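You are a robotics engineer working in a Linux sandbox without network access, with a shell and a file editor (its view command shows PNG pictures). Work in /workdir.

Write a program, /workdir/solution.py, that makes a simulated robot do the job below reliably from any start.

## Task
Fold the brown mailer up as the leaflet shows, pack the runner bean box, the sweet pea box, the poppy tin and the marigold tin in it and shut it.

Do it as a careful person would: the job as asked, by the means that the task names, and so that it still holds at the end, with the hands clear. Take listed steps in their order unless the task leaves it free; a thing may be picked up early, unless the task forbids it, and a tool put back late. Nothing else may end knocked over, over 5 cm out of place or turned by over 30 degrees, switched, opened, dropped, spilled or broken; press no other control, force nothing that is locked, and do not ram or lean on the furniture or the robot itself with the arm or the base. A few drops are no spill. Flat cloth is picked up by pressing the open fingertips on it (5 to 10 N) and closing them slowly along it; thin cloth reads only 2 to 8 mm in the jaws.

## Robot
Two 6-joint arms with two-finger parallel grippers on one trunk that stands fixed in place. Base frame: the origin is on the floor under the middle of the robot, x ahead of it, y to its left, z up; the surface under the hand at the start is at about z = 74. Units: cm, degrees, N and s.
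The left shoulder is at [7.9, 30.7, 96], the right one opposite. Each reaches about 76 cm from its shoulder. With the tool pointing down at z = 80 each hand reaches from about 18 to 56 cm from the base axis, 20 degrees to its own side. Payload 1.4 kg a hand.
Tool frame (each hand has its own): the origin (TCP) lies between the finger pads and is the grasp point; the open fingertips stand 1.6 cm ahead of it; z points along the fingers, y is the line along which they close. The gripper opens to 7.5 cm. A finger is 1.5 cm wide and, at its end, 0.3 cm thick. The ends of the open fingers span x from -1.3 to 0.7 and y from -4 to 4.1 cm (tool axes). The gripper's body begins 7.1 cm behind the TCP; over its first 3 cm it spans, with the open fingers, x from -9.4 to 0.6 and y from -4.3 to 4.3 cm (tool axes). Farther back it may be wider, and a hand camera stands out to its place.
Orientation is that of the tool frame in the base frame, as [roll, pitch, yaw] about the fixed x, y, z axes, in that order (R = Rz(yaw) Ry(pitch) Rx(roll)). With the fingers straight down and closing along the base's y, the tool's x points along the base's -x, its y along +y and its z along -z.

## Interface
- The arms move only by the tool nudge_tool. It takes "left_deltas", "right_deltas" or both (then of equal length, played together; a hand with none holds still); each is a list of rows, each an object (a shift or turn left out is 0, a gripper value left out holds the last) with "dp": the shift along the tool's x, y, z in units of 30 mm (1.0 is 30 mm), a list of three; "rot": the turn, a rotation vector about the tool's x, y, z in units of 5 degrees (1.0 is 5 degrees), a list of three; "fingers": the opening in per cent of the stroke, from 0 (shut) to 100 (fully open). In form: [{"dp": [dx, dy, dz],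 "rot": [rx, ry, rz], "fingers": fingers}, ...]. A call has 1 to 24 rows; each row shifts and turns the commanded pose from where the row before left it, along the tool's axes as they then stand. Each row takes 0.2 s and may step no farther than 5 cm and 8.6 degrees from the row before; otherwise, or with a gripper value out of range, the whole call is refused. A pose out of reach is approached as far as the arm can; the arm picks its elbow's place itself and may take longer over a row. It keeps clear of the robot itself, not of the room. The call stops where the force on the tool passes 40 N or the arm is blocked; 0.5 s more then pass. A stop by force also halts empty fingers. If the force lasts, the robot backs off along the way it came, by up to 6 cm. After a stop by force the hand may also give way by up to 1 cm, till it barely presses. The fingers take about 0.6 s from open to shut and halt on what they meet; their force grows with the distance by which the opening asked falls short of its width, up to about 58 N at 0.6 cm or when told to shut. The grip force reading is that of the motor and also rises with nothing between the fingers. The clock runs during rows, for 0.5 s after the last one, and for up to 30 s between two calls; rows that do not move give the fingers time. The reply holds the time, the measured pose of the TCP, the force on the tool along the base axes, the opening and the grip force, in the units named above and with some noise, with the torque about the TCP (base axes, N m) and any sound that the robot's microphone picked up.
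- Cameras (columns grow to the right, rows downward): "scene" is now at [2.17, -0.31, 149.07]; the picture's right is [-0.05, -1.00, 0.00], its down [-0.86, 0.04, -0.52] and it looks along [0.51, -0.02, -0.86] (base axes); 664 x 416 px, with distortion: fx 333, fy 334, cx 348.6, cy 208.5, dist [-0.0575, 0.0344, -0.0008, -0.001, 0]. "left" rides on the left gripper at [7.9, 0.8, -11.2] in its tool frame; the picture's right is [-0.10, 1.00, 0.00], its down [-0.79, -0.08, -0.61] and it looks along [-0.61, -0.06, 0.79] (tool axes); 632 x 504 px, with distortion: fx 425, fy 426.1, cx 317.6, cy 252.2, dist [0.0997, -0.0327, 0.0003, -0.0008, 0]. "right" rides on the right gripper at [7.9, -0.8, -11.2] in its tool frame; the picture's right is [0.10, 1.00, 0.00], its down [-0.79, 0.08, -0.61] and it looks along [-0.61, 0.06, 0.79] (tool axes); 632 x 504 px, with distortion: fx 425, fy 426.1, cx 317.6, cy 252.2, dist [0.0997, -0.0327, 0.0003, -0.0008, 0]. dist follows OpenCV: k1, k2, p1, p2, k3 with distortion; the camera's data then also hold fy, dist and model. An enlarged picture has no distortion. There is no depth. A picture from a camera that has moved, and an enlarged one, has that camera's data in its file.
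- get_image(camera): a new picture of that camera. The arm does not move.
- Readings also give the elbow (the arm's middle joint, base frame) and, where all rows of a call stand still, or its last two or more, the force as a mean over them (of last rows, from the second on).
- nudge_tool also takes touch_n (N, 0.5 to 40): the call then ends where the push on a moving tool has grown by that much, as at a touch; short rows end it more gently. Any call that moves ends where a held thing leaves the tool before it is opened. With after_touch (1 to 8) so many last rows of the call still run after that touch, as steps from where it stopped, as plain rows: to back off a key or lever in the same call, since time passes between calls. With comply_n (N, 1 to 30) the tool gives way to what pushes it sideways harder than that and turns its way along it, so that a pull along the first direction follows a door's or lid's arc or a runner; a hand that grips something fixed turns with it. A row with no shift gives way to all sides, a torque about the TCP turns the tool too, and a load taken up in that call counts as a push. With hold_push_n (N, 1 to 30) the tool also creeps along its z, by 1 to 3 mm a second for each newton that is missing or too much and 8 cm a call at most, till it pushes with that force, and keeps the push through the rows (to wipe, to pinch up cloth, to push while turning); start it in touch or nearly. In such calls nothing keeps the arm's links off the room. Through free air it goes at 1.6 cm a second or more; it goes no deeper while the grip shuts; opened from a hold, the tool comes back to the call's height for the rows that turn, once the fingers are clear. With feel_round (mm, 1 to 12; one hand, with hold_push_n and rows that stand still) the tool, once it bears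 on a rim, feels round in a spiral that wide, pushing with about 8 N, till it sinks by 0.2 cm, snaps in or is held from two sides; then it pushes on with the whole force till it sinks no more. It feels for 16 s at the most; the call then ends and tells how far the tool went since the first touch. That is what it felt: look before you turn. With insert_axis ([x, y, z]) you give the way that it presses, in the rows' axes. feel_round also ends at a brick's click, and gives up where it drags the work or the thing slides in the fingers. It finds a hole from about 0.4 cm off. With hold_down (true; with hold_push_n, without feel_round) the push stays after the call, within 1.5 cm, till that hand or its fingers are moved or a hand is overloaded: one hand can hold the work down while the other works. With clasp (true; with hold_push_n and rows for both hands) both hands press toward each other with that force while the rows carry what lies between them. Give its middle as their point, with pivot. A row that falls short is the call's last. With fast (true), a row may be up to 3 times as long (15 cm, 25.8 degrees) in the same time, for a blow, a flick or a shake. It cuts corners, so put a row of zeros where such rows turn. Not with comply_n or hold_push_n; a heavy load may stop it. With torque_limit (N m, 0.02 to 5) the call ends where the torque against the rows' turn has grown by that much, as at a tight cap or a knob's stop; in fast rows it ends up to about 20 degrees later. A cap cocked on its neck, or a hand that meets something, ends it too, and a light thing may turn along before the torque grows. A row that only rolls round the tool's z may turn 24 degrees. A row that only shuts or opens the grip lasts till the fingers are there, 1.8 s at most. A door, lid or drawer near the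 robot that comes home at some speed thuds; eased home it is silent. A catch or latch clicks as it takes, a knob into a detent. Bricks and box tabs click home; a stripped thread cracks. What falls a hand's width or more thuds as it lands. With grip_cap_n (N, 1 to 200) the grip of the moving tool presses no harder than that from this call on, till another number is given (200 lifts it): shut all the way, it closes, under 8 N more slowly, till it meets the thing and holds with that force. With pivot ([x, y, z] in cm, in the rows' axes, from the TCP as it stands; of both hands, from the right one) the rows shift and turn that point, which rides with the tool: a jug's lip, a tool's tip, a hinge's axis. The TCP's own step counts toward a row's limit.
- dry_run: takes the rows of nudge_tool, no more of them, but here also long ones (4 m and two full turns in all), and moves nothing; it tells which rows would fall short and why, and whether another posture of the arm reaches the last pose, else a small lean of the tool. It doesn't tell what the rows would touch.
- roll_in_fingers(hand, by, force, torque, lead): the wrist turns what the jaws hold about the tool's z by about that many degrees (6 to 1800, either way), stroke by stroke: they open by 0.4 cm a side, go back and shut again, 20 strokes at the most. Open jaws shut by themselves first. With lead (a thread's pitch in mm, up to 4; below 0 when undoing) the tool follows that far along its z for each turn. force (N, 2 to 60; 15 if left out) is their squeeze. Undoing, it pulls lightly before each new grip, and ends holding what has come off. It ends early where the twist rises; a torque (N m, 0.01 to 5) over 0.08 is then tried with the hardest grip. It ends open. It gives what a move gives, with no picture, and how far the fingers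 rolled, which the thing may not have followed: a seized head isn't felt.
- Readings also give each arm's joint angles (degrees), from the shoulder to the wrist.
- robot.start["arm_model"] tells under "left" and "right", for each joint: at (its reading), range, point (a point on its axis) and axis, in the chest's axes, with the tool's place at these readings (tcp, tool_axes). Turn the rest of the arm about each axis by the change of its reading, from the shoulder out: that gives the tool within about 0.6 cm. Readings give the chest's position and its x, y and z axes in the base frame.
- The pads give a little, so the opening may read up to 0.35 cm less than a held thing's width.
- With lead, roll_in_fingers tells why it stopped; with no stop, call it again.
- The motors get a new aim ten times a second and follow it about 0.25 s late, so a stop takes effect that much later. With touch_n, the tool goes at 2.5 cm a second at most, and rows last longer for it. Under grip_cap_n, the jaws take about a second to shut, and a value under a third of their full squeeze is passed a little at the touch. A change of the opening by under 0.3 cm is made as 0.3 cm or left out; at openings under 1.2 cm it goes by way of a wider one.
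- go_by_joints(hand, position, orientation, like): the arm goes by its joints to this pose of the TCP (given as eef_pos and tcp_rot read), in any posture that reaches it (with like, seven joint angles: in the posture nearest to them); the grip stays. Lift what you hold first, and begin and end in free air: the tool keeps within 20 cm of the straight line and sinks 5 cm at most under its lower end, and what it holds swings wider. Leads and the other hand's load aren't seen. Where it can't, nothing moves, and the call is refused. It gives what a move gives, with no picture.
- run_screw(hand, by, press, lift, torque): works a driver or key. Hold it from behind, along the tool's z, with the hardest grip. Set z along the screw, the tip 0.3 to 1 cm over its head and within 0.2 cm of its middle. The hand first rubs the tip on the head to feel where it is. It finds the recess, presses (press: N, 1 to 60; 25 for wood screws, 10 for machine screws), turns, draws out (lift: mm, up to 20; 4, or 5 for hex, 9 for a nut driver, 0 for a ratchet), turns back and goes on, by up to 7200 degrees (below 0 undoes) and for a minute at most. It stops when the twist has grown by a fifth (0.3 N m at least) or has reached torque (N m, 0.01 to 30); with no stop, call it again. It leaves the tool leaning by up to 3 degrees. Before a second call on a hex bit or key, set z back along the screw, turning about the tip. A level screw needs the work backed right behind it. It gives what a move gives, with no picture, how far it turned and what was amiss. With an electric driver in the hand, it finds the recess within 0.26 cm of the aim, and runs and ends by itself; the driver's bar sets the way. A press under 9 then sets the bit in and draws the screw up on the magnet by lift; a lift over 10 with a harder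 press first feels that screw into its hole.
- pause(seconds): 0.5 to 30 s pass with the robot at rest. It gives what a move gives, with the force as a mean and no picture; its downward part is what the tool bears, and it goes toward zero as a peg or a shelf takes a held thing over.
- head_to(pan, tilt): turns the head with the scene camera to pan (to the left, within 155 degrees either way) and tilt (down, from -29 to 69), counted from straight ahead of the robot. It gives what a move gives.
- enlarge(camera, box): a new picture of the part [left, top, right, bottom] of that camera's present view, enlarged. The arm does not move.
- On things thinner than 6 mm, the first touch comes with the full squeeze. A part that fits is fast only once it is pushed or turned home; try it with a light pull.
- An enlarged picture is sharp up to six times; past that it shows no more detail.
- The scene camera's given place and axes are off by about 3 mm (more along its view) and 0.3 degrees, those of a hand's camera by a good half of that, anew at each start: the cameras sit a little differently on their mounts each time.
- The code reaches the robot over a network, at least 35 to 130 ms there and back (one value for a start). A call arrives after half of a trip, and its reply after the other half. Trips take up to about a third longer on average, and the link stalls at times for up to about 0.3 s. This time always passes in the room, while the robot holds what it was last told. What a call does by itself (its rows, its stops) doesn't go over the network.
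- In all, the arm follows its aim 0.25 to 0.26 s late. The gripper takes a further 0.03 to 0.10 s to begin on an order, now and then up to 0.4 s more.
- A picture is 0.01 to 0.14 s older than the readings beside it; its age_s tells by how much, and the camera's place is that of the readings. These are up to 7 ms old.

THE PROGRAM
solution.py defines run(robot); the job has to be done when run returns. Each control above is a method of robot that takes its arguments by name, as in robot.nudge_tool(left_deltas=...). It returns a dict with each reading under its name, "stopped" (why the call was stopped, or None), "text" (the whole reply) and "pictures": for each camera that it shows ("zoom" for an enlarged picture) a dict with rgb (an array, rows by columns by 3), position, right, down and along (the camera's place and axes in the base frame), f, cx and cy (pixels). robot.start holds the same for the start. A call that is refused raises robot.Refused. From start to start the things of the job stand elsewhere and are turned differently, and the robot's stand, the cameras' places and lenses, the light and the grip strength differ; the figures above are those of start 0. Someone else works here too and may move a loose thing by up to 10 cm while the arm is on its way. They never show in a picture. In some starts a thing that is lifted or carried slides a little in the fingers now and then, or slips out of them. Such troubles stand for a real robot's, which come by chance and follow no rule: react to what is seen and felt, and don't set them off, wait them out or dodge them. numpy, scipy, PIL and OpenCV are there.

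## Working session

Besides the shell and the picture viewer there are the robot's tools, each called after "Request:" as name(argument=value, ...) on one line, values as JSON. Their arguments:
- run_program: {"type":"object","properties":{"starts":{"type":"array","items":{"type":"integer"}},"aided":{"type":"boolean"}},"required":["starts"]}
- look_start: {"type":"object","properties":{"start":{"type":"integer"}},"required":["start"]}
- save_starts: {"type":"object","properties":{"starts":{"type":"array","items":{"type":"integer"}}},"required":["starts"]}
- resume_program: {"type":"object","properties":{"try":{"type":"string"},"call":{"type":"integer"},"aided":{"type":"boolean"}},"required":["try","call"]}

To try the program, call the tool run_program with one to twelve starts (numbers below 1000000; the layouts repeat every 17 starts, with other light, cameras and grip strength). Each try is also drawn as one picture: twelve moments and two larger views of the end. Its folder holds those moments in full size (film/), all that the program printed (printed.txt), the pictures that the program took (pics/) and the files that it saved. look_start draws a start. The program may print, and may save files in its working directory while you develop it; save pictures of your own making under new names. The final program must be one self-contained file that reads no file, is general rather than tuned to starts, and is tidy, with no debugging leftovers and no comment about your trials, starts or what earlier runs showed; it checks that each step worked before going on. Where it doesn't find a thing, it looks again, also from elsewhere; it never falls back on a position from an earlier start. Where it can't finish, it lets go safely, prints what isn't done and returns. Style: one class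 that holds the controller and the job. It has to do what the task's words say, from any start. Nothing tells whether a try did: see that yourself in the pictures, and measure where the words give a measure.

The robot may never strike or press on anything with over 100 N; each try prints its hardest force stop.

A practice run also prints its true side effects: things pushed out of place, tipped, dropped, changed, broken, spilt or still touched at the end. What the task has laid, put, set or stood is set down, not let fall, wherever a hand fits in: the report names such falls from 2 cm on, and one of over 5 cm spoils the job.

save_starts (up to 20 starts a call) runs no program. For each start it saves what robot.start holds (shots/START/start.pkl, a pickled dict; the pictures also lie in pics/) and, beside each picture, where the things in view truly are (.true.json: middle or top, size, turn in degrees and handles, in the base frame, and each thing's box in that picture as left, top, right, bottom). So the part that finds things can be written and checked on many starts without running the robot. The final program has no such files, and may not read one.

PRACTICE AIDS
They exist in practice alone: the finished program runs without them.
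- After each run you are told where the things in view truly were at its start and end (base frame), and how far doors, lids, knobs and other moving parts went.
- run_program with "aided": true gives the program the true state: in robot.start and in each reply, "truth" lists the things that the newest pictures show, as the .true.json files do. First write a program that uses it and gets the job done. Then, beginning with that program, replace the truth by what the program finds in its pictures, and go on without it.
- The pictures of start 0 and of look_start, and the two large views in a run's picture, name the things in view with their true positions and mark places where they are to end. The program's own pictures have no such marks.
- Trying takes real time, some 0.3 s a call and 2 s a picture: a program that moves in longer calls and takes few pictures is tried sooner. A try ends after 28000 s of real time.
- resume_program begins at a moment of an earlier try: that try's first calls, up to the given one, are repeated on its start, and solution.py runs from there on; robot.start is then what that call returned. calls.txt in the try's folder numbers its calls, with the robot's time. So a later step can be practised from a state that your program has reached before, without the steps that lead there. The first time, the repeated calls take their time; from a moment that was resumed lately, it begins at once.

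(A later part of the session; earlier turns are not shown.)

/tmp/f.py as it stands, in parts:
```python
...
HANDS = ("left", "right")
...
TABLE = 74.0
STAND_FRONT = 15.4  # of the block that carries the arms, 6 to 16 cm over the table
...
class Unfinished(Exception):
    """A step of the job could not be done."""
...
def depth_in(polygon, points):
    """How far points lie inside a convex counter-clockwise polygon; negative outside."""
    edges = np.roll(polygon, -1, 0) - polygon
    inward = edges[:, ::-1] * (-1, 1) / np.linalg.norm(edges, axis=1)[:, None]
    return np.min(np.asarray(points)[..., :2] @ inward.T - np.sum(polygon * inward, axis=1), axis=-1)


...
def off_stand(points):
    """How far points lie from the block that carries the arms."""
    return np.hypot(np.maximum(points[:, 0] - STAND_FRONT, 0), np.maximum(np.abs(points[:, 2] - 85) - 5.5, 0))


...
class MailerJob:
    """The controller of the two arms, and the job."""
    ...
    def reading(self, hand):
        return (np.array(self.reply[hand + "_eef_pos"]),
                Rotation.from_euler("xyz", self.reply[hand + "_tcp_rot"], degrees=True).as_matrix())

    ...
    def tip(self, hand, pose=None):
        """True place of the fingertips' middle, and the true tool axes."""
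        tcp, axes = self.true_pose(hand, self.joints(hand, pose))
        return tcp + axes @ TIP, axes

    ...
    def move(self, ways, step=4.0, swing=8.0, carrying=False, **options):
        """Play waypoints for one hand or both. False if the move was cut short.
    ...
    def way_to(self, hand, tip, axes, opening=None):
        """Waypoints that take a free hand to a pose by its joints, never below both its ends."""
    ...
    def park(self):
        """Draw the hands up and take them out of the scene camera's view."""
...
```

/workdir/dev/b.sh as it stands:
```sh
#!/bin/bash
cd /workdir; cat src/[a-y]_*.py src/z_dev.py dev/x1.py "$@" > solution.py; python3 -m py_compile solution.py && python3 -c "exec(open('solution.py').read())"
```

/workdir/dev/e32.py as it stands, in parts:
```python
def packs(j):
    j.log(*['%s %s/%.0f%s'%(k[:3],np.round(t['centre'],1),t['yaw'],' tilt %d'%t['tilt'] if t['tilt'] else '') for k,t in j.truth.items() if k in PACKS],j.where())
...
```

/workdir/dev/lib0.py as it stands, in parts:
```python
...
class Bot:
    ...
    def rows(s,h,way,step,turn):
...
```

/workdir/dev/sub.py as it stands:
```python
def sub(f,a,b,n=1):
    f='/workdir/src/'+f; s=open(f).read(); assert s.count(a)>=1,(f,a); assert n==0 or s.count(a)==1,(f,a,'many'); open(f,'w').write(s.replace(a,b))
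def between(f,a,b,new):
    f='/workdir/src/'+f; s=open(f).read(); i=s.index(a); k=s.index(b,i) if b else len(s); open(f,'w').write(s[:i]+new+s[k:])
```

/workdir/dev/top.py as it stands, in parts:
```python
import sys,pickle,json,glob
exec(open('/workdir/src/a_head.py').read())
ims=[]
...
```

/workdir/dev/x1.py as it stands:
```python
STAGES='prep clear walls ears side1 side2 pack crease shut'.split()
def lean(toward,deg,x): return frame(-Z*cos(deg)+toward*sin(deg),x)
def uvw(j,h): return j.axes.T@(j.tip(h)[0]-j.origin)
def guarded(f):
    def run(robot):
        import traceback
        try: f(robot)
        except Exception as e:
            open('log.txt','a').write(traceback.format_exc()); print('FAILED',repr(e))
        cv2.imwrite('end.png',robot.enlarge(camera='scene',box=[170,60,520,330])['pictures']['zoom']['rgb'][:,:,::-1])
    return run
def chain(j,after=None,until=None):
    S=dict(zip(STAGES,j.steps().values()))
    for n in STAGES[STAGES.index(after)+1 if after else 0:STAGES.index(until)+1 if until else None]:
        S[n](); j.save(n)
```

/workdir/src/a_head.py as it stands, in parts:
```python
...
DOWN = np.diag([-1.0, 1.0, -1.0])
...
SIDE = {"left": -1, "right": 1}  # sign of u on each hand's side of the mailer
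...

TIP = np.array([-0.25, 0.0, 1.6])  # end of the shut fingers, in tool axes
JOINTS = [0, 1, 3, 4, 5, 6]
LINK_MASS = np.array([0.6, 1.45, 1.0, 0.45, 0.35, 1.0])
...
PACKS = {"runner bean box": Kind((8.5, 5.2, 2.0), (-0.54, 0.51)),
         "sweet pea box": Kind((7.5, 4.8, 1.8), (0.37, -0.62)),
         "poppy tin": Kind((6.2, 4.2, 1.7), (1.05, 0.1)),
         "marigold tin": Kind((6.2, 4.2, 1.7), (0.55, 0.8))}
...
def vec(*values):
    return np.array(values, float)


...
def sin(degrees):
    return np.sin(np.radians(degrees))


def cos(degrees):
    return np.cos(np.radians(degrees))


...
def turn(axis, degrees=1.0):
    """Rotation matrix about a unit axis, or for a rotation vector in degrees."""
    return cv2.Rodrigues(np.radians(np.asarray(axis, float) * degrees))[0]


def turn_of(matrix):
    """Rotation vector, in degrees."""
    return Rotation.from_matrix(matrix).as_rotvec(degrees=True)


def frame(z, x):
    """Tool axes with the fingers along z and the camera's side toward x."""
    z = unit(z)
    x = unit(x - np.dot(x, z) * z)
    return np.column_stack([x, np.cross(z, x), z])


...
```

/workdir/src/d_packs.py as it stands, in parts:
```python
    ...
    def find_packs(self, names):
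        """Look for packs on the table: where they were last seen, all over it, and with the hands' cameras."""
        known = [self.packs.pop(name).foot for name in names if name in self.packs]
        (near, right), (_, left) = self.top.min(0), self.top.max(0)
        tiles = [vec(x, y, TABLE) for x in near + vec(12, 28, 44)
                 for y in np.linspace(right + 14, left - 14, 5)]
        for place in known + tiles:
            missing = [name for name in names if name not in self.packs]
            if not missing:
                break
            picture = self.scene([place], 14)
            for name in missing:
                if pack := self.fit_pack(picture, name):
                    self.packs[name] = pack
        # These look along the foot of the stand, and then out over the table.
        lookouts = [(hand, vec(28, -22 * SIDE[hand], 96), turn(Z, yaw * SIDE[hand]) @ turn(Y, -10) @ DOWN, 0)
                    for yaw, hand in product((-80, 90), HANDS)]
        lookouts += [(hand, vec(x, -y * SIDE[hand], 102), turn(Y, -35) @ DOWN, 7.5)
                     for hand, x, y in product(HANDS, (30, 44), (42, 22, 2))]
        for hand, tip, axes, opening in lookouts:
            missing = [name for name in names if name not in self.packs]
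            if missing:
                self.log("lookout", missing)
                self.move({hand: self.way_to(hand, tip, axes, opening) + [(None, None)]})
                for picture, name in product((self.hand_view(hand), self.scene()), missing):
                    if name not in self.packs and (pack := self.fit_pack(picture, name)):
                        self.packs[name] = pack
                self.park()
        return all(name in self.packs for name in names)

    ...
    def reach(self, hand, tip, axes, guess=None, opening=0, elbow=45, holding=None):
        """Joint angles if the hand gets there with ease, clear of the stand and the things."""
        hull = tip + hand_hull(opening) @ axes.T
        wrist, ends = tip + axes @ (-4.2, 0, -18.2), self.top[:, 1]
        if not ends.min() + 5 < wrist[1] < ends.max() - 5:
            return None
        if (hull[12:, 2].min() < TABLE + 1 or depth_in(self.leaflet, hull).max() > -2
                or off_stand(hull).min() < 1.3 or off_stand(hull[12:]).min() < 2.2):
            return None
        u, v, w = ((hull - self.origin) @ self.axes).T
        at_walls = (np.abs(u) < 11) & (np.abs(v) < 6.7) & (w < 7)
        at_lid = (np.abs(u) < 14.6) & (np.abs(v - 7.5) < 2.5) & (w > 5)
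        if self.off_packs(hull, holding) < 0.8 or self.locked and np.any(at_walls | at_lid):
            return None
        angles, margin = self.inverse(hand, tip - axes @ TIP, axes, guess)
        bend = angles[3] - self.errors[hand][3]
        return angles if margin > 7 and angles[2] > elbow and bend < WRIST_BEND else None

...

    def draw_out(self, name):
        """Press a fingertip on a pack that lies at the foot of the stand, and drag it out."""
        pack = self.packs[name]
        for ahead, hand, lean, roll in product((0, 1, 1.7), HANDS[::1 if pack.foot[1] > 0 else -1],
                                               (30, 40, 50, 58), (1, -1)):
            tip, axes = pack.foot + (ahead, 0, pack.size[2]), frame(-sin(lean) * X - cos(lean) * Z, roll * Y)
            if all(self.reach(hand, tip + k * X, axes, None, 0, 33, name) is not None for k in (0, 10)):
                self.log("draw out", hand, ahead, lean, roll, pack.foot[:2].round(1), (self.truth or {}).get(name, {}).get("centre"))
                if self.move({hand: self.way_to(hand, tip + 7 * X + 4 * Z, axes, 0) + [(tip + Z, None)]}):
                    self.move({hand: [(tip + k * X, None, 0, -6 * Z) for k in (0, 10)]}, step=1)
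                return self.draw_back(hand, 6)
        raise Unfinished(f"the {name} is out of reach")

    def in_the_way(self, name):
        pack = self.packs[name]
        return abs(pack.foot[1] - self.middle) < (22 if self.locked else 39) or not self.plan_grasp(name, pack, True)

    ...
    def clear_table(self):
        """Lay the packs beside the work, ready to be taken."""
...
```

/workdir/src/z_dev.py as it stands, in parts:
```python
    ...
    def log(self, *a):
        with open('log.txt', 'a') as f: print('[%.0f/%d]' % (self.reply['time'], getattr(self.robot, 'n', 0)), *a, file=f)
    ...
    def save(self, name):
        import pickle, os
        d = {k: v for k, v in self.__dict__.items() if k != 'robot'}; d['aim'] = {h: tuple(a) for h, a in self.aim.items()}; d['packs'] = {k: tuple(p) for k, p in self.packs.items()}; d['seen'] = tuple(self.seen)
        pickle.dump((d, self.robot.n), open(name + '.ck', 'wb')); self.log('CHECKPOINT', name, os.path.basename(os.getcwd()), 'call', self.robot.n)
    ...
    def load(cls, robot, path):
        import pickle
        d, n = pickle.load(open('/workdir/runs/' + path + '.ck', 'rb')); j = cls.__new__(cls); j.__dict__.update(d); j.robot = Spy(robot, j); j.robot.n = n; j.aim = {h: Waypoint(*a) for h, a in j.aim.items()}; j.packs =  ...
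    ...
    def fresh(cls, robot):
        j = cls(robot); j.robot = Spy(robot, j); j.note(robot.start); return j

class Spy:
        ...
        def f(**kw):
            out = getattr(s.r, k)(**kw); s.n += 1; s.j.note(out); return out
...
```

```bash
cd /workdir && python3 - <<'E'
exec(open('/workdir/dev/sub.py').read())
s=open('/workdir/src/d_packs.py').read()
a=s.index('        # These look along the foot'); b=s.index('                for picture, name in product((self.hand_view')
s=s[:a]+'''        for (x, y, z, yaw, lean, opening), (hand, side) in product(LOOKOUTS, SIDE.items()):
            missing = [name for name in names if name not in self.packs]
            if missing:
                self.log("lookout", missing)
                axes = turn(Z, -side * yaw) @ turn(Y, -lean) @ DOWN
                self.move({hand: self.way_to(hand, vec(x, -side * y, z), axes, opening) + [(None, None)]})
'''+s[b:]
open('/workdir/src/d_packs.py','w').write(s)
sub('a_head.py','''
TIP = np.array''','''# Poses (x, y, z, yaw, lean, opening) from which the left hand's camera sees under the stand and
# behind things. The right hand's are their mirror images.
LOOKOUTS = [(24, -2, 82.5, -135, 42, 0), (28, 28, 82.5, 90, 30, 0),
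            *product((30, 44), (42, 22, 2), (102,), (0,), (35,), (7.5,))]

TIP = np.array''')
E
cat > dev/e52.py <<'E'
@guarded
def run(robot):
    j=MailerJob.load(robot,'102_start234/prep'); j.reply=robot.start; j.astray=True; j.park()
    def find():
        j.find_packs(list(PACKS)); p=j.packs.get('marigold tin'); j.log('found',p and (p.foot[:2].round(1),round(turn_of(p.axes)[2]),round(j.miss,2)),j.truth['marigold tin']['centre'],j.truth['marigold tin']['yaw'])
    find(); j.draw_out('marigold tin'); j.park(); find()
    # push it deep under the stand
    for goal in (vec(13.3,-30,0),vec(14,-40,0),vec(14,-16,0)):
        p=j.packs['marigold tin']; axes=frame(-sin(55)*X-cos(55)*Z,(Y if goal[1]<-20 else -Y)); tip=p.foot+vec(1,0,1.7); end=np.r_[goal[:2]+(1,0),tip[2]]
        j.move({'right':j.way_to('right',tip+7*X+4*Z,axes,0)+[(tip+Z,None)]})
        j.move({'right':[(t,None,0,-6*Z) for t in (tip,vec(tip[0],end[1],tip[2]),end)]},step=1); j.move({'right':[(end+.8*Z,None),(end+10*X+3*Z,None)]},step=1.5); j.park()
        find(); j.draw_out('marigold tin'); j.park(); find()
    j.clear_table(); j.save('clear')
E
dev/b.sh dev/e52.py
```

```text
(no output)
```

Request:
resume_program(try="102_start234", call=73, aided=true)

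```text
start 234: the program ran to its end; ended at 805 s after 837 calls; force stops 0; side effects: none; picture: runs/105_start234/film.png
truly, at the start (base frame, cm): brown mailer middle [27.0, 11.5, 74.1], turned -123.0 degrees; runner bean box middle [42.6, 44.3, 75.0], turned -136.0 degrees; brown mailer inside top [27.3, 11.3, 74.3], turned -123.0 degrees; sweet pea box middle [31.2, 42.4, 74.9], turned -174.0 degrees; poppy tin middle [41.3, -24.1, 74.8], turned -62.0 degrees; marigold tin middle [23.2, -31.4, 74.8], turned -159.0 degrees; brown mailer left outer wall middle [34.1, 22.4, 74.1], turned to -0.0 degrees (shut 90.0, open 0.0); brown mailer left wall top middle [35.8, 25.1, 74.1], turned to 0.0 degrees (shut 90.0, open 0.0); brown mailer left front ear middle [26.6, 26.4, 74.1], turned to -0.0 degrees (shut 90.0, open 0.0); brown mailer left inner wall middle [37.6, 27.8, 74.1], turned to 0.0 degrees (shut 90.0, open 0.0); brown mailer left back ear middle [40.7, 17.2, 74.1], turned to 0.0 degrees (shut 90.0, open 0.0); brown mailer front wall middle [19.8, 16.2, 74.1], turned to 0.0 degrees (shut 90.0, open 0.0); brown mailer back wall middle [34.2, 6.8, 74.1], turned to -0.0 degrees (shut 90.0, open 0.0); brown mailer left lid wing middle [47.3, 11.5, 74.1], turned to 0.0 degrees (shut 90.0, open 0.0); brown mailer lid middle [41.2, 2.3, 74.1], turned to -0.0 degrees (shut 90.0, open 0.0); brown mailer right outer wall middle [19.9, 0.6, 74.1], turned to -0.0 degrees (shut 90.0, open 0.0)
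truly, at the end (base frame, cm): brown mailer middle [27.0, 11.5, 74.1], turned -123.0 degrees; runner bean box middle [42.6, 44.3, 75.0], turned -136.0 degrees; brown mailer inside top [27.3, 11.3, 74.3], turned -123.0 degrees; sweet pea box middle [34.1, 55.0, 74.9], turned -139.0 degrees; poppy tin middle [37.6, -43.1, 74.8], turned -23.0 degrees; marigold tin middle [13.5, -17.6, 74.8], turned -156.0 degrees; brown mailer right inner wall middle [16.4, -4.8, 74.1], turned to 0.0 degrees (shut 90.0, open 0.0); brown mailer right wall top middle [18.1, -2.1, 74.1], turned to 0.0 degrees (shut 90.0, open 0.0); brown mailer right back ear middle [27.4, -3.3, 74.1], turned to 0.0 degrees (shut 90.0, open 0.0); brown mailer right outer wall middle [19.9, 0.6, 74.1], turned to -0.0 degrees (shut 90.0, open 0.0); brown mailer right lid wing middle [35.2, -7.1, 74.1], turned to 0.0 degrees (shut 90.0, open 0.0); brown mailer right front ear middle [13.3, 5.9, 74.1], turned to -0.0 degrees (shut 90.0, open 0.0); brown mailer back wall middle [34.2, 6.8, 74.1], turned to -0.0 degrees (shut 90.0, open 0.0); brown mailer left front ear middle [26.6, 26.4, 74.1], turned to -0.0 degrees (shut 90.0, open 0.0); brown mailer lid middle [41.2, 2.3, 74.1], turned to -0.0 degrees (shut 90.0, open 0.0); brown mailer left inner wall middle [37.6, 27.8, 74.1], turned to 0.0 degrees (shut 90.0, open 0.0)
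truly, parts that move: brown mailer left outer wall turns from 90 (shut) to 0 (open) degrees: -0 at the start, -0 to -0 on the way, -0 at the end; brown mailer left wall top turns from 90 (shut) to 0 (open) degrees: 0 at the start, 0 to 0 on the way, 0 at the end; brown mailer left front ear turns from 90 (shut) to 0 (open) degrees: -0 at the start, -0 to -0 on the way, -0 at the end; brown mailer left inner wall turns from 90 (shut) to 0 (open) degrees: 0 at the start, 0 to 0 on the way, 0 at the end; brown mailer left back ear turns from 90 (shut) to 0 (open) degrees: 0 at the start, 0 to 0 on the way, 0 at the end; brown mailer front wall turns from 90 (shut) to 0 (open) degrees: 0 at the start, 0 to 0 on the way, 0 at the end; brown mailer back wall turns from 90 (shut) to 0 (open) degrees: -0 at the start, -0 to -0 on the way, -0 at the end; brown mailer left lid wing turns from 90 (shut) to 0 (open) degrees: 0 at the start, 0 to 0 on the way, 0 at the end
FAILED Unfinished('the packs could not be laid aside')
```

```bash
cd /workdir && cut -c1-170 runs/105_start234/log.txt | uniq -f1 -c | head -60
```

```text
      1 [78/61] lookout ['marigold tin']
      1 [91/66] found (array([ 17.6, -27.1]), 35, np.float64(0.17)) [17.7, -26.3, 74.8] -157.0
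      1 [91/66] draw out right 0 30 1 [ 17.6 -27.1] [17.7, -26.3, 74.8]
      1 [95/67] !! ["right hand out of reach, approached as far as the arm can: row 15 (row 15: the arm would meet the robot's body"]
      1 [100/90] lookout ['marigold tin']
      1 [114/95] found (array([ 17.5, -27. ]), 37, np.float64(0.16)) [17.7, -26.3, 74.8] -157.0
      1 [122/98] !! ["right hand out of reach, approached as far as the arm can: row 2 (row 2: the arm would meet the robot's body; "]
      1 [123/99] !! ["right hand out of reach, approached as far as the arm can: row 1 (row 1: the arm would meet the robot's body; "]
      1 [131/122] lookout ['marigold tin']
      1 [144/127] found (array([ 13.6, -28.8]), 34, np.float64(0.16)) [13.6, -28.1, 74.8] -156.0
      1 [144/127] draw out right 1 50 1 [ 13.6 -28.8] [13.6, -28.1, 74.8]
      1 [151/129] !! ["right hand out of reach, approached as far as the arm can: row 2 (row 2: the arm would meet the robot's body; "]
      2 [152/130] !! ["right hand out of reach, approached as far as the arm can: row 1 (row 1: the arm would meet the robot's body; "]
      1 [159/153] lookout ['marigold tin']
      1 [173/158] found (array([ 13.6, -28.9]), 33, np.float64(0.14)) [13.6, -28.1, 74.8] -156.0
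      1 [179/160] !! ["right hand out of reach, approached as far as the arm can: row 2 (row 2: the arm would meet the robot's body; "]
      1 [193/185] lookout ['marigold tin']
      1 [206/190] found (array([ 13.5, -28.6]), 35, np.float64(0.16)) [13.6, -28.1, 74.8] -156.0
      1 [206/190] draw out right 1 50 1 [ 13.5 -28.6] [13.6, -28.1, 74.8]
      1 [213/192] !! ["right hand out of reach, approached as far as the arm can: row 2 (row 2: the arm would meet the robot's body; "]
      2 [213/193] !! ["right hand out of reach, approached as far as the arm can: row 1 (row 1: the arm would meet the robot's body; "]
      1 [221/216] lookout ['marigold tin']
      1 [234/221] found (array([ 13.7, -28.4]), 36, np.float64(0.16)) [13.6, -28.1, 74.8] -156.0
      1 [250/245] lookout ['marigold tin']
      1 [263/250] found (array([ 13.3, -18.2]), 32, np.float64(0.19)) [13.5, -17.6, 74.8] -156.0
      1 [263/250] draw out right 1 50 1 [ 13.3 -18.2] [13.5, -17.6, 74.8]
      1 [268/251] !! ["right hand out of reach, approached as far as the arm can: row 21 (row 21: the arm would meet the robot's body"]
      2 [269/252] !! ["right hand out of reach, approached as far as the arm can: row 1 (row 1: the arm would meet the robot's body; "]
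      1 [276/275] lookout ['marigold tin']
      1 [290/280] found (array([ 13.3, -18.2]), 32, np.float64(0.18)) [13.5, -17.6, 74.8] -156.0
      1 [290/299] lookout ['marigold tin']
      1 [303/304] stage poppy tin [ 42. -24.] [ 38.   -43.25]
      1 [306/306] take poppy tin ('r', 180, 30, 0, 0.5) [0.1 0.1] 0
      1 [312/308] gap 4.18 7.9 [-0.1 -0.   0.1]
      1 [319/311] set down True 4.18 [-0.  -0.   0.2]
      1 [325/334] lookout ['marigold tin']
      1 [338/339] draw out right 1 50 1 [ 13.4 -18. ] [13.5, -17.6, 74.8]
      1 [343/340] !! ["right hand out of reach, approached as far as the arm can: row 20 (row 20: the arm would meet the robot's body"]
      1 [350/363] lookout ['marigold tin']
      1 [363/368] draw out right 1 50 1 [ 13.4 -18.3] [13.5, -17.6, 74.8]
      1 [368/369] !! ["right hand out of reach, approached as far as the arm can: row 19 (row 19: the arm would meet the robot's body"]
      2 [369/370] !! ["right hand out of reach, approached as far as the arm can: row 1 (row 1: the arm would meet the robot's body; "]
      1 [376/393] lookout ['marigold tin']
      1 [389/398] draw out right 1 50 1 [ 13.3 -18.1] [13.5, -17.6, 74.8]
      1 [394/399] !! ["right hand out of reach, approached as far as the arm can: row 19 (row 19: the arm would meet the robot's body"]
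      2 [394/400] !! ["right hand out of reach, approached as far as the arm can: row 1 (row 1: the arm would meet the robot's body; "]
      1 [401/423] lookout ['marigold tin']
      1 [415/428] draw out right 1 50 1 [ 13.4 -18.2] [13.5, -17.6, 74.8]
      1 [419/429] !! ["right hand out of reach, approached as far as the arm can: row 19 (row 19: the arm would meet the robot's body"]
      2 [420/430] !! ["right hand out of reach, approached as far as the arm can: row 1 (row 1: the arm would meet the robot's body; "]
      1 [427/453] lookout ['marigold tin']
      1 [440/458] draw out right 1 50 1 [ 13.4 -18.2] [13.5, -17.6, 74.8]
      1 [444/459] !! ["right hand out of reach, approached as far as the arm can: row 19 (row 19: the arm would meet the robot's body"]
      2 [445/460] !! ["right hand out of reach, approached as far as the arm can: row 1 (row 1: the arm would meet the robot's body; "]
      1 [452/483] lookout ['marigold tin']
      1 [466/488] draw out right 1 50 1 [ 13.4 -18.2] [13.5, -17.6, 74.8]
      1 [470/489] !! ["right hand out of reach, approached as far as the arm can: row 19 (row 19: the arm would meet the robot's body"]
      2 [471/490] !! ["right hand out of reach, approached as far as the arm can: row 1 (row 1: the arm would meet the robot's body; "]
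      1 [478/513] lookout ['marigold tin']
      1 [492/518] draw out right 1 50 1 [ 13.4 -18.2] [13.5, -17.6, 74.8]
```

```bash
cd /workdir && grep -E "^call|out of reach|^\{" runs/105_start234/stops.txt | cut -c1-330 | sed "s/{'left.*'right'/right/" | head -9; cat > dev/e53.py <<'E'
@guarded
def run(robot):
    j=MailerJob.fresh(robot); hand='right'
    def ok(tip,axes):
        last,la=j.reading(hand); rows=[]
        for t,a in ((vec(36,tip[1],90),frame(-Z,axes[:,0])),(tip+vec(14,0,3),axes),(tip,axes)):
            t=t-a@TIP; rows.append({'dp':(la.T@(t-last)/3).tolist(),'rot':(turn_of(la.T@a)/5).tolist(),'fingers':0}); last,la=t,a
        r=robot.dry_run(**{hand+'_deltas':rows})['text']
        m=re.search(r'short by ([\d.]+) cm',r)
        return ('%.1f'%(tip[0]+float(m[1])) + ('' if 'body' in r else '?') + ''.join(re.findall(r'row (\d)',r)[:1])) if m else 'ok'
    j.move({hand:[(None,None,0)]})
    for y,z,side in ((-28,75.7,1),(-28,74.7,1),(-28,78,1),(-20,75.7,1),(-12,75.7,-1),(-38,75.7,1)):
        print(y,z,side,*['L%d:%s'%(L,ok(vec(12,y,z),frame(-sin(L)*X-cos(L)*Z,side*Y))) for L in (15,30,40,50,58,66,74)])
    for az in (-30,30):
        print('az',az,*['L%d:%s'%(L,ok(vec(12,-28,75.7),turn(Z,az)@frame(-sin(L)*X-cos(L)*Z,Y))) for L in (30,50,66)])
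E
dev/b.sh dev/e53.py
```

```text
call 67
right hand out of reach, approached as far as the arm can: row 15 (row 15: the arm would meet the robot's body; short by 3.1 cm and 0.0 degrees)
right: (array([ 17.58, -27.06,  76.7 ]), array([-0.5 ,  0.  , -0.87]), array([0., 0., 0.]))}
call 98
right hand out of reach, approached as far as the arm can: row 2 (row 2: the arm would meet the robot's body; short by 0.5 cm and 1.0 degrees)
right: (array([ 24.3, -30. ,  78.7]), array([-0.82,  0.  , -0.57]), array([0., 0., 0.]))}
call 99
right hand out of reach, approached as far as the arm can: row 1 (row 1: the arm would meet the robot's body; short by 2.4 cm and 0.0 degrees)
right: (array([ 14.21, -29.6 ,  81.  ]), array([-0.82,  0.02, -0.57]), array([0., 0., 0.]))}
```

Request:
run_program(starts=[234], aided=true)

```text
start 234: the program ran to its end; ended at 3 s after 50 calls; force stops 0; side effects: none; picture: runs/106_start234/film.png
truly, at the start (base frame, cm): brown mailer middle [27.0, 11.5, 74.1], turned -123.0 degrees; runner bean box middle [42.6, 44.3, 75.0], turned -136.0 degrees; brown mailer inside top [27.3, 11.3, 74.3], turned -123.0 degrees; sweet pea box middle [31.2, 42.4, 74.9], turned -174.0 degrees; poppy tin middle [41.3, -24.1, 74.8], turned -62.0 degrees; marigold tin middle [23.2, -31.4, 74.8], turned -159.0 degrees; brown mailer left outer wall middle [34.1, 22.4, 74.1], turned to -0.0 degrees (shut 90.0, open 0.0); brown mailer left wall top middle [35.8, 25.1, 74.1], turned to 0.0 degrees (shut 90.0, open 0.0); brown mailer left front ear middle [26.6, 26.4, 74.1], turned to -0.0 degrees (shut 90.0, open 0.0); brown mailer left inner wall middle [37.6, 27.8, 74.1], turned to 0.0 degrees (shut 90.0, open 0.0); brown mailer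 left back ear middle [40.7, 17.2, 74.1], turned to 0.0 degrees (shut 90.0, open 0.0); brown mailer front wall middle [19.8, 16.2, 74.1], turned to 0.0 degrees (shut 90.0, open 0.0); brown mailer back wall middle [34.2, 6.8, 74.1], turned to -0.0 degrees (shut 90.0, open 0.0); brown mailer left lid wing middle [47.3, 11.5, 74.1], turned to 0.0 degrees (shut 90.0, open 0.0); brown mailer lid middle [41.2, 2.3, 74.1], turned to -0.0 degrees (shut 90.0, open 0.0); brown mailer right outer wall middle [19.9, 0.6, 74.1], turned to -0.0 degrees (shut 90.0, open 0.0)
truly, at the end (base frame, cm): brown mailer middle [27.0, 11.5, 74.1], turned -123.0 degrees; runner bean box middle [42.6, 44.3, 75.0], turned -136.0 degrees; brown mailer inside top [27.3, 11.3, 74.3], turned -123.0 degrees; sweet pea box middle [31.2, 42.4, 74.9], turned -174.0 degrees; poppy tin middle [41.3, -24.1, 74.8], turned -62.0 degrees; marigold tin middle [23.2, -31.4, 74.8], turned -159.0 degrees; brown mailer left outer wall middle [34.1, 22.4, 74.1], turned to -0.0 degrees (shut 90.0, open 0.0); brown mailer left wall top middle [35.8, 25.1, 74.1], turned to 0.0 degrees (shut 90.0, open 0.0); brown mailer left front ear middle [26.6, 26.4, 74.1], turned to -0.0 degrees (shut 90.0, open 0.0); brown mailer left inner wall middle [37.6, 27.8, 74.1], turned to 0.0 degrees (shut 90.0, open 0.0); brown mailer left back ear middle [40.7, 17.2, 74.1], turned to 0.0 degrees (shut 90.0, open 0.0); brown mailer front wall middle [19.8, 16.2, 74.1], turned to 0.0 degrees (shut 90.0, open 0.0); brown mailer back wall middle [34.2, 6.8, 74.1], turned to -0.0 degrees (shut 90.0, open 0.0); brown mailer left lid wing middle [47.3, 11.5, 74.1], turned to 0.0 degrees (shut 90.0, open 0.0); brown mailer lid middle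 [41.2, 2.3, 74.1], turned to -0.0 degrees (shut 90.0, open 0.0); brown mailer right outer wall middle [19.9, 0.6, 74.1], turned to -0.0 degrees (shut 90.0, open 0.0)
truly, parts that move: brown mailer left outer wall turns from 90 (shut) to 0 (open) degrees: -0 at the start, -0 to -0 on the way, -0 at the end; brown mailer left wall top turns from 90 (shut) to 0 (open) degrees: 0 at the start, 0 to 0 on the way, 0 at the end; brown mailer left front ear turns from 90 (shut) to 0 (open) degrees: -0 at the start, -0 to -0 on the way, -0 at the end; brown mailer left inner wall turns from 90 (shut) to 0 (open) degrees: 0 at the start, 0 to 0 on the way, 0 at the end; brown mailer left back ear turns from 90 (shut) to 0 (open) degrees: 0 at the start, 0 to 0 on the way, 0 at the end; brown mailer front wall turns from 90 (shut) to 0 (open) degrees: 0 at the start, 0 to 0 on the way, 0 at the end; brown mailer back wall turns from 90 (shut) to 0 (open) degrees: -0 at the start, -0 to -0 on the way, -0 at the end; brown mailer left lid wing turns from 90 (shut) to 0 (open) degrees: 0 at the start, 0 to 0 on the way, 0 at the end
-28 75.7 1 L15:17.83 L30:15.73 L40:15.23 L50:14.33 L58:13.63 L66:15.6?2 L74:18.0?2
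-28 74.7 1 L15:18.23 L30:15.93 L40:14.93 L50:13.83 L58:12.73 L66:15.4?2 L74:17.7?2
-28 78 1 L15:16.83 L30:16.53 L40:16.63 L50:16.63 L58:13.7?2 L66:16.2?2 L74:17.6?2
-20 75.7 1 L15:17.83 L30:15.73 L40:15.23 L50:14.33 L58:12.5?2 L66:15.7?2 L74:17.9?2
-12 75.7 -1 L15:17.83 L30:15.73 L40:15.23 L50:14.43 L58:15.9?2 L66:18.4?2 L74:19.9?2
-38 75.7 1 L15:17.83 L30:15.73 L40:15.23 L50:14.43 L58:13.3?2 L66:16.5?2 L74:18.6?2
az -30 L30:20.03 L50:17.83 L66:12.5?2
az 30 L30:16.23 L50:15.03 L66:14.9?2
```

```bash
cd /workdir && python3 - <<'E'
exec(open('/workdir/dev/sub.py').read())
s=open('/workdir/src/d_packs.py').read()
a=s.index('    def draw_out'); b=s.index('    def in_the_way')
s=s[:a]+'''    def draw_out(self, name):
        """Press a fingertip on a pack that lies at the foot of the stand, and drag it out."""
        pack = self.packs[name]
        tip = vec(max(pack.foot[0], STAND_FRONT + 0.3), pack.foot[1], TABLE + pack.size[2])
        for hand, lean, roll in product(HANDS[::1 if tip[1] > 0 else -1], (50, 40, 30), (1, -1)):
            axes = frame(-sin(lean) * X - cos(lean) * Z, roll * Y)
            if all(self.reach(hand, tip + k * X, axes, None, 0, 33, name) is not None for k in (0, 11)):
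                self.log("draw out", hand, lean, roll, pack.foot[:2].round(1))
                self.move({hand: [(None, None, 0)] * 3})
                if self.move({hand: self.way_to(hand, tip + (8, 0, 3), axes, 0) + [(tip + 0.8 * Z, None)]}):
                    self.move({hand: [(tip + k * X, None, 0, -5 * Z) for k in (0, 11)]}, step=1)
                self.move({hand: [(self.aim[hand].tip + way, None) for way in ((0, 0, 0.5), (5, 0, 3))]})
                return
        raise Unfinished(f"the {name} is out of reach")

'''+s[b:]
open('/workdir/src/d_packs.py','w').write(s)
sub('d_packs.py','''        if (hull[12:, 2].min() < TABLE + 1 or depth_in(self.leaflet, hull).max() > -2
                or off_stand(hull).min() < 1.3 or off_stand(hull[12:]).min() < 2.2):
''','''        if hull[12:, 2].min() < TABLE + 1 or depth_in(self.leaflet, hull).max() > -2 or off_stand(hull).min() < 2:
''')
E
sed -i 's/for goal in .*/for goal in (vec(14.7,-30,0),vec(14.7,-40,0),vec(15.5,-18,0)):/; s/sin(55)\*X-cos(55)/sin(50)*X-cos(50)/; s/-6\*Z/-5*Z/' dev/e52.py; dev/b.sh dev/e52.py
```

```text
(no output)
```

Request:
resume_program(try="102_start234", call=73, aided=true)

```text
start 234: the program ran to its end; ended at 421 s after 294 calls; force stops 1, the hardest at 47 N; side effects: none; picture: runs/107_start234/film.png
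truly, at the start (base frame, cm): brown mailer middle [27.0, 11.5, 74.1], turned -123.0 degrees; runner bean box middle [42.6, 44.3, 75.0], turned -136.0 degrees; brown mailer inside top [27.3, 11.3, 74.3], turned -123.0 degrees; sweet pea box middle [31.2, 42.4, 74.9], turned -174.0 degrees; poppy tin middle [41.3, -24.1, 74.8], turned -62.0 degrees; marigold tin middle [23.2, -31.4, 74.8], turned -159.0 degrees; brown mailer left outer wall middle [34.1, 22.4, 74.1], turned to -0.0 degrees (shut 90.0, open 0.0); brown mailer left wall top middle [35.8, 25.1, 74.1], turned to 0.0 degrees (shut 90.0, open 0.0); brown mailer left front ear middle [26.6, 26.4, 74.1], turned to -0.0 degrees (shut 90.0, open 0.0); brown mailer left inner wall middle [37.6, 27.8, 74.1], turned to 0.0 degrees (shut 90.0, open 0.0); brown mailer left back ear middle [40.7, 17.2, 74.1], turned to 0.0 degrees (shut 90.0, open 0.0); brown mailer front wall middle [19.8, 16.2, 74.1], turned to 0.0 degrees (shut 90.0, open 0.0); brown mailer back wall middle [34.2, 6.8, 74.1], turned to -0.0 degrees (shut 90.0, open 0.0); brown mailer left lid wing middle [47.3, 11.5, 74.1], turned to 0.0 degrees (shut 90.0, open 0.0); brown mailer lid middle [41.2, 2.3, 74.1], turned to -0.0 degrees (shut 90.0, open 0.0); brown mailer right outer wall middle [19.9, 0.6, 74.1], turned to -0.0 degrees (shut 90.0, open 0.0)
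truly, at the end (base frame, cm): brown mailer middle [27.0, 11.5, 74.1], turned -123.0 degrees; runner bean box middle [42.6, 44.3, 75.0], turned -136.0 degrees; brown mailer inside top [27.3, 11.3, 74.3], turned -123.0 degrees; sweet pea box middle [34.1, 55.0, 74.9], turned -139.0 degrees; poppy tin middle [38.2, -43.1, 74.8], turned -23.0 degrees; brown mailer left front ear middle [26.6, 26.4, 74.1], turned to -0.0 degrees (shut 90.0, open 0.0); brown mailer left inner wall middle [37.6, 27.8, 74.1], turned to 0.0 degrees (shut 90.0, open 0.0); brown mailer left wall top middle [35.8, 25.1, 74.1], turned to 0.0 degrees (shut 90.0, open 0.0); brown mailer left outer wall middle [34.1, 22.4, 74.1], turned to -0.0 degrees (shut 90.0, open 0.0); brown mailer front wall middle [19.8, 16.2, 74.1], turned to 0.0 degrees (shut 90.0, open 0.0); brown mailer left back ear middle [40.7, 17.2, 74.1], turned to 0.0 degrees (shut 90.0, open 0.0)
truly, parts that move: brown mailer left outer wall turns from 90 (shut) to 0 (open) degrees: -0 at the start, -0 to -0 on the way, -0 at the end; brown mailer left wall top turns from 90 (shut) to 0 (open) degrees: 0 at the start, 0 to 0 on the way, 0 at the end; brown mailer left front ear turns from 90 (shut) to 0 (open) degrees: -0 at the start, -0 to -0 on the way, -0 at the end; brown mailer left inner wall turns from 90 (shut) to 0 (open) degrees: 0 at the start, 0 to 0 on the way, 0 at the end; brown mailer left back ear turns from 90 (shut) to 0 (open) degrees: 0 at the start, 0 to 0 on the way, 0 at the end; brown mailer front wall turns from 90 (shut) to 0 (open) degrees: 0 at the start, 0 to 0 on the way, 0 at the end; brown mailer back wall turns from 90 (shut) to 0 (open) degrees: -0 at the start, -0 to -0 on the way, -0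 at the end; brown mailer left lid wing turns from 90 (shut) to 0 (open) degrees: 0 at the start, 0 to 0 on the way, 0 at the end
FAILED Unfinished('not all the packs were found')
```

```bash
cd /workdir && cut -c1-150 runs/107_start234/log.txt | uniq -f1 -c | head -45
```

```text
      1 [78/61] lookout ['marigold tin']
      1 [91/66] found (array([ 17.6, -27. ]), 36, np.float64(0.15)) [17.7, -26.3, 74.8] -157.0
      1 [91/66] draw out right 40 1 [ 17.6 -27. ]
      1 [106/76] found (array([ 28. , -26.9]), 23, np.float64(0.06)) [27.8, -26.6, 74.8] -157.0
      1 [117/79] !! ['stopped in row 4 (right hand): the force on the tool passed its limit at 47 N (the readings are from after the']
      1 [123/87] found (array([ 27.8, -26.7]), 20, np.float64(0.08)) [27.6, -26.4, 74.8] -159.0
      1 [123/87] draw out right 30 -1 [ 27.8 -26.7]
      1 [138/96] found (array([ 37.3, -26.5]), 22, np.float64(0.04)) [37.2, -26.2, 74.8] -159.0
      1 [161/121] lookout ['marigold tin']
      1 [174/126] found (array([ 13.9, -40.1]), 37, np.float64(0.23)) [14.3, -39.1, 74.8] -160.0
      1 [174/126] draw out right 50 -1 [ 13.9 -40.1]
      1 [191/151] lookout ['marigold tin']
      1 [204/156] found (array([ 14. , -39.7]), 37, np.float64(0.18)) [14.3, -39.1, 74.8] -160.0
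      1 [222/181] lookout ['marigold tin']
      1 [235/186] found (array([ 14. , -39.4]), 36, np.float64(0.18)) [14.2, -38.6, 74.8] -160.0
      1 [235/186] draw out right 50 -1 [ 14.  -39.4]
      1 [251/211] lookout ['marigold tin']
      1 [264/216] found (array([ 14.1, -39. ]), 37, np.float64(0.21)) [14.2, -38.6, 74.8] -160.0
      1 [264/235] lookout ['marigold tin']
      1 [278/240] stage poppy tin [ 42. -24.] [ 38.   -43.25]
      1 [281/242] take poppy tin ('r', 180, 30, 0, 0.5) [0.1 0. ] 0
      1 [287/244] gap 4.18 7.9 [ 0.1 -0.   0.3]
      1 [297/248] set down True 4.16 [ 0.5 -0.3  0.6]
     16 [303/271] lookout ['marigold tin']
      1 Traceback (most recent call last):
      1   File "solution.py", line 2056, in run
      1     try: f(robot)
      1          ~^^^^^^^
      1   File "solution.py", line 2077, in run
      1     j.clear_table(); j.save('clear')
      1     ~~~~~~~~~~~~~^^
      1   File "solution.py", line 1228, in clear_table
      1     raise Unfinished("not all the packs were found")
      1 <run_path>.Unfinished: not all the packs were found
```

```bash
cd /workdir && python3 - <<'E'
import cv2,glob,numpy as np
fs=[f for f in sorted(glob.glob('/workdir/runs/107_start234/pics/*.png')) if 'left' in f or 'right' in f]
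print([f.split('/')[-1][:-4] for f in fs][-22:])
fs=fs[-19:-18]+fs[-16:-13]
ims=[cv2.resize(cv2.imread(f),None,fx=.7,fy=.7) for f in fs]
cv2.imwrite('/workdir/pics/a.png',np.vstack([np.hstack(ims[:2]),np.hstack(ims[2:])]))
E
```

```text
['178_left', '210_left', '242_left', '274_left', '298_left', '303_right', '336_left', '341_right', '346_left', '350_right', '354_left', '358_right', '362_left', '366_right', '370_left', '374_right', '378_left', '382_right', '386_left', '390_right', '394_left', '398_right']
```

View /workdir/pics/a.png

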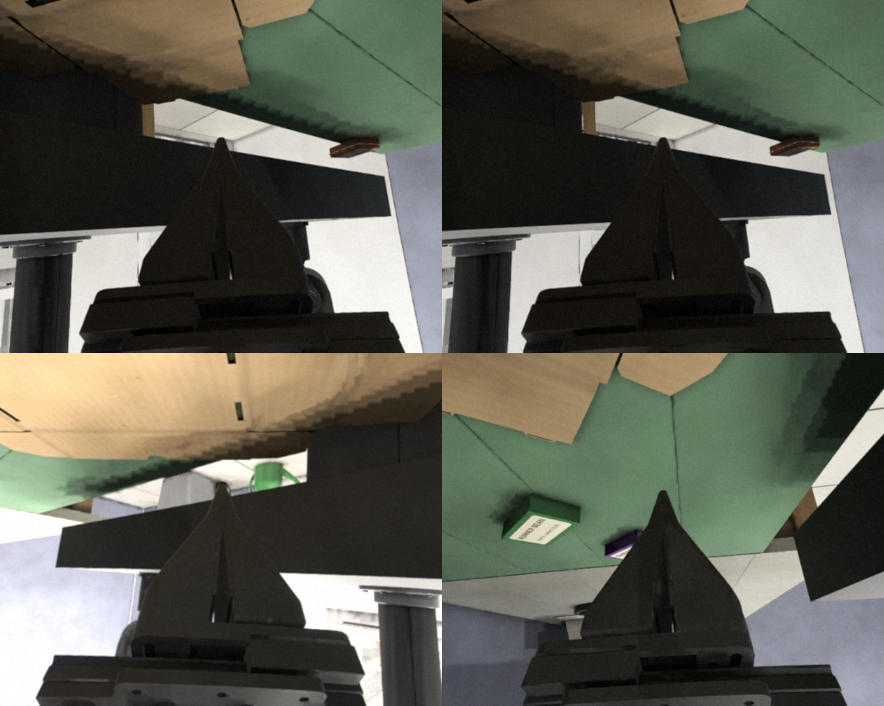

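```bash
cd /workdir && ls src dev bak | head -150 && wc -l src/*.py
```

```text
bak:
final_093.py
final_095.py
src_068
src_073
src_074
src_077
src_078
src_078pre
src_088
src_089
src_092
src_093
src_095
src_102

dev:
b.sh
blank.py
cal12.pkl
cal3.pkl
cal8.pkl
e1.py
e10.py
e11.py
e12.py
e13.py
e14.py
e15.py
e16.py
e17.py
e18.py
e19.py
e2.py
e20.py
e21.py
e22.py
e23.py
e24.py
e25.py
e26.py
e27.py
e28.py
e29.py
e3.py
e30.py
e31.py
e32.py
e33.py
e34.py
e35.py
e36.py
e37.py
e38.py
e39.py
e4.py
e5.py
e50.py
e51.py
e52.py
e53.py
e6.py
e7.py
e8.py
e9.py
evtrack.py
final.py
g1.py
kin.py
lg.sh
lib.py
lib0.py
mk.sh
near.py
near2.py
pin1.py
pin2.py
rand.py
rect.py
rect1.py
rplot.py
s1.py
s2.py
s3.py
sheet.py
showt.py
showv.py
sim.py
stand.py
sub.py
top.py
vis.py
x0.py
x1.py

src:
a_head.py
b_motion.py
c_vision.py
d_packs.py
e_slide.py
f_fold.py
g_pack.py
h_lid.py
i_job.py
z_dev.py
   345 src/a_head.py
   330 src/b_motion.py
   301 src/c_vision.py
   271 src/d_packs.py
    84 src/e_slide.py
   356 src/f_fold.py
    44 src/g_pack.py
   142 src/h_lid.py
   101 src/i_job.py
    75 src/z_dev.py
  2049 total
```

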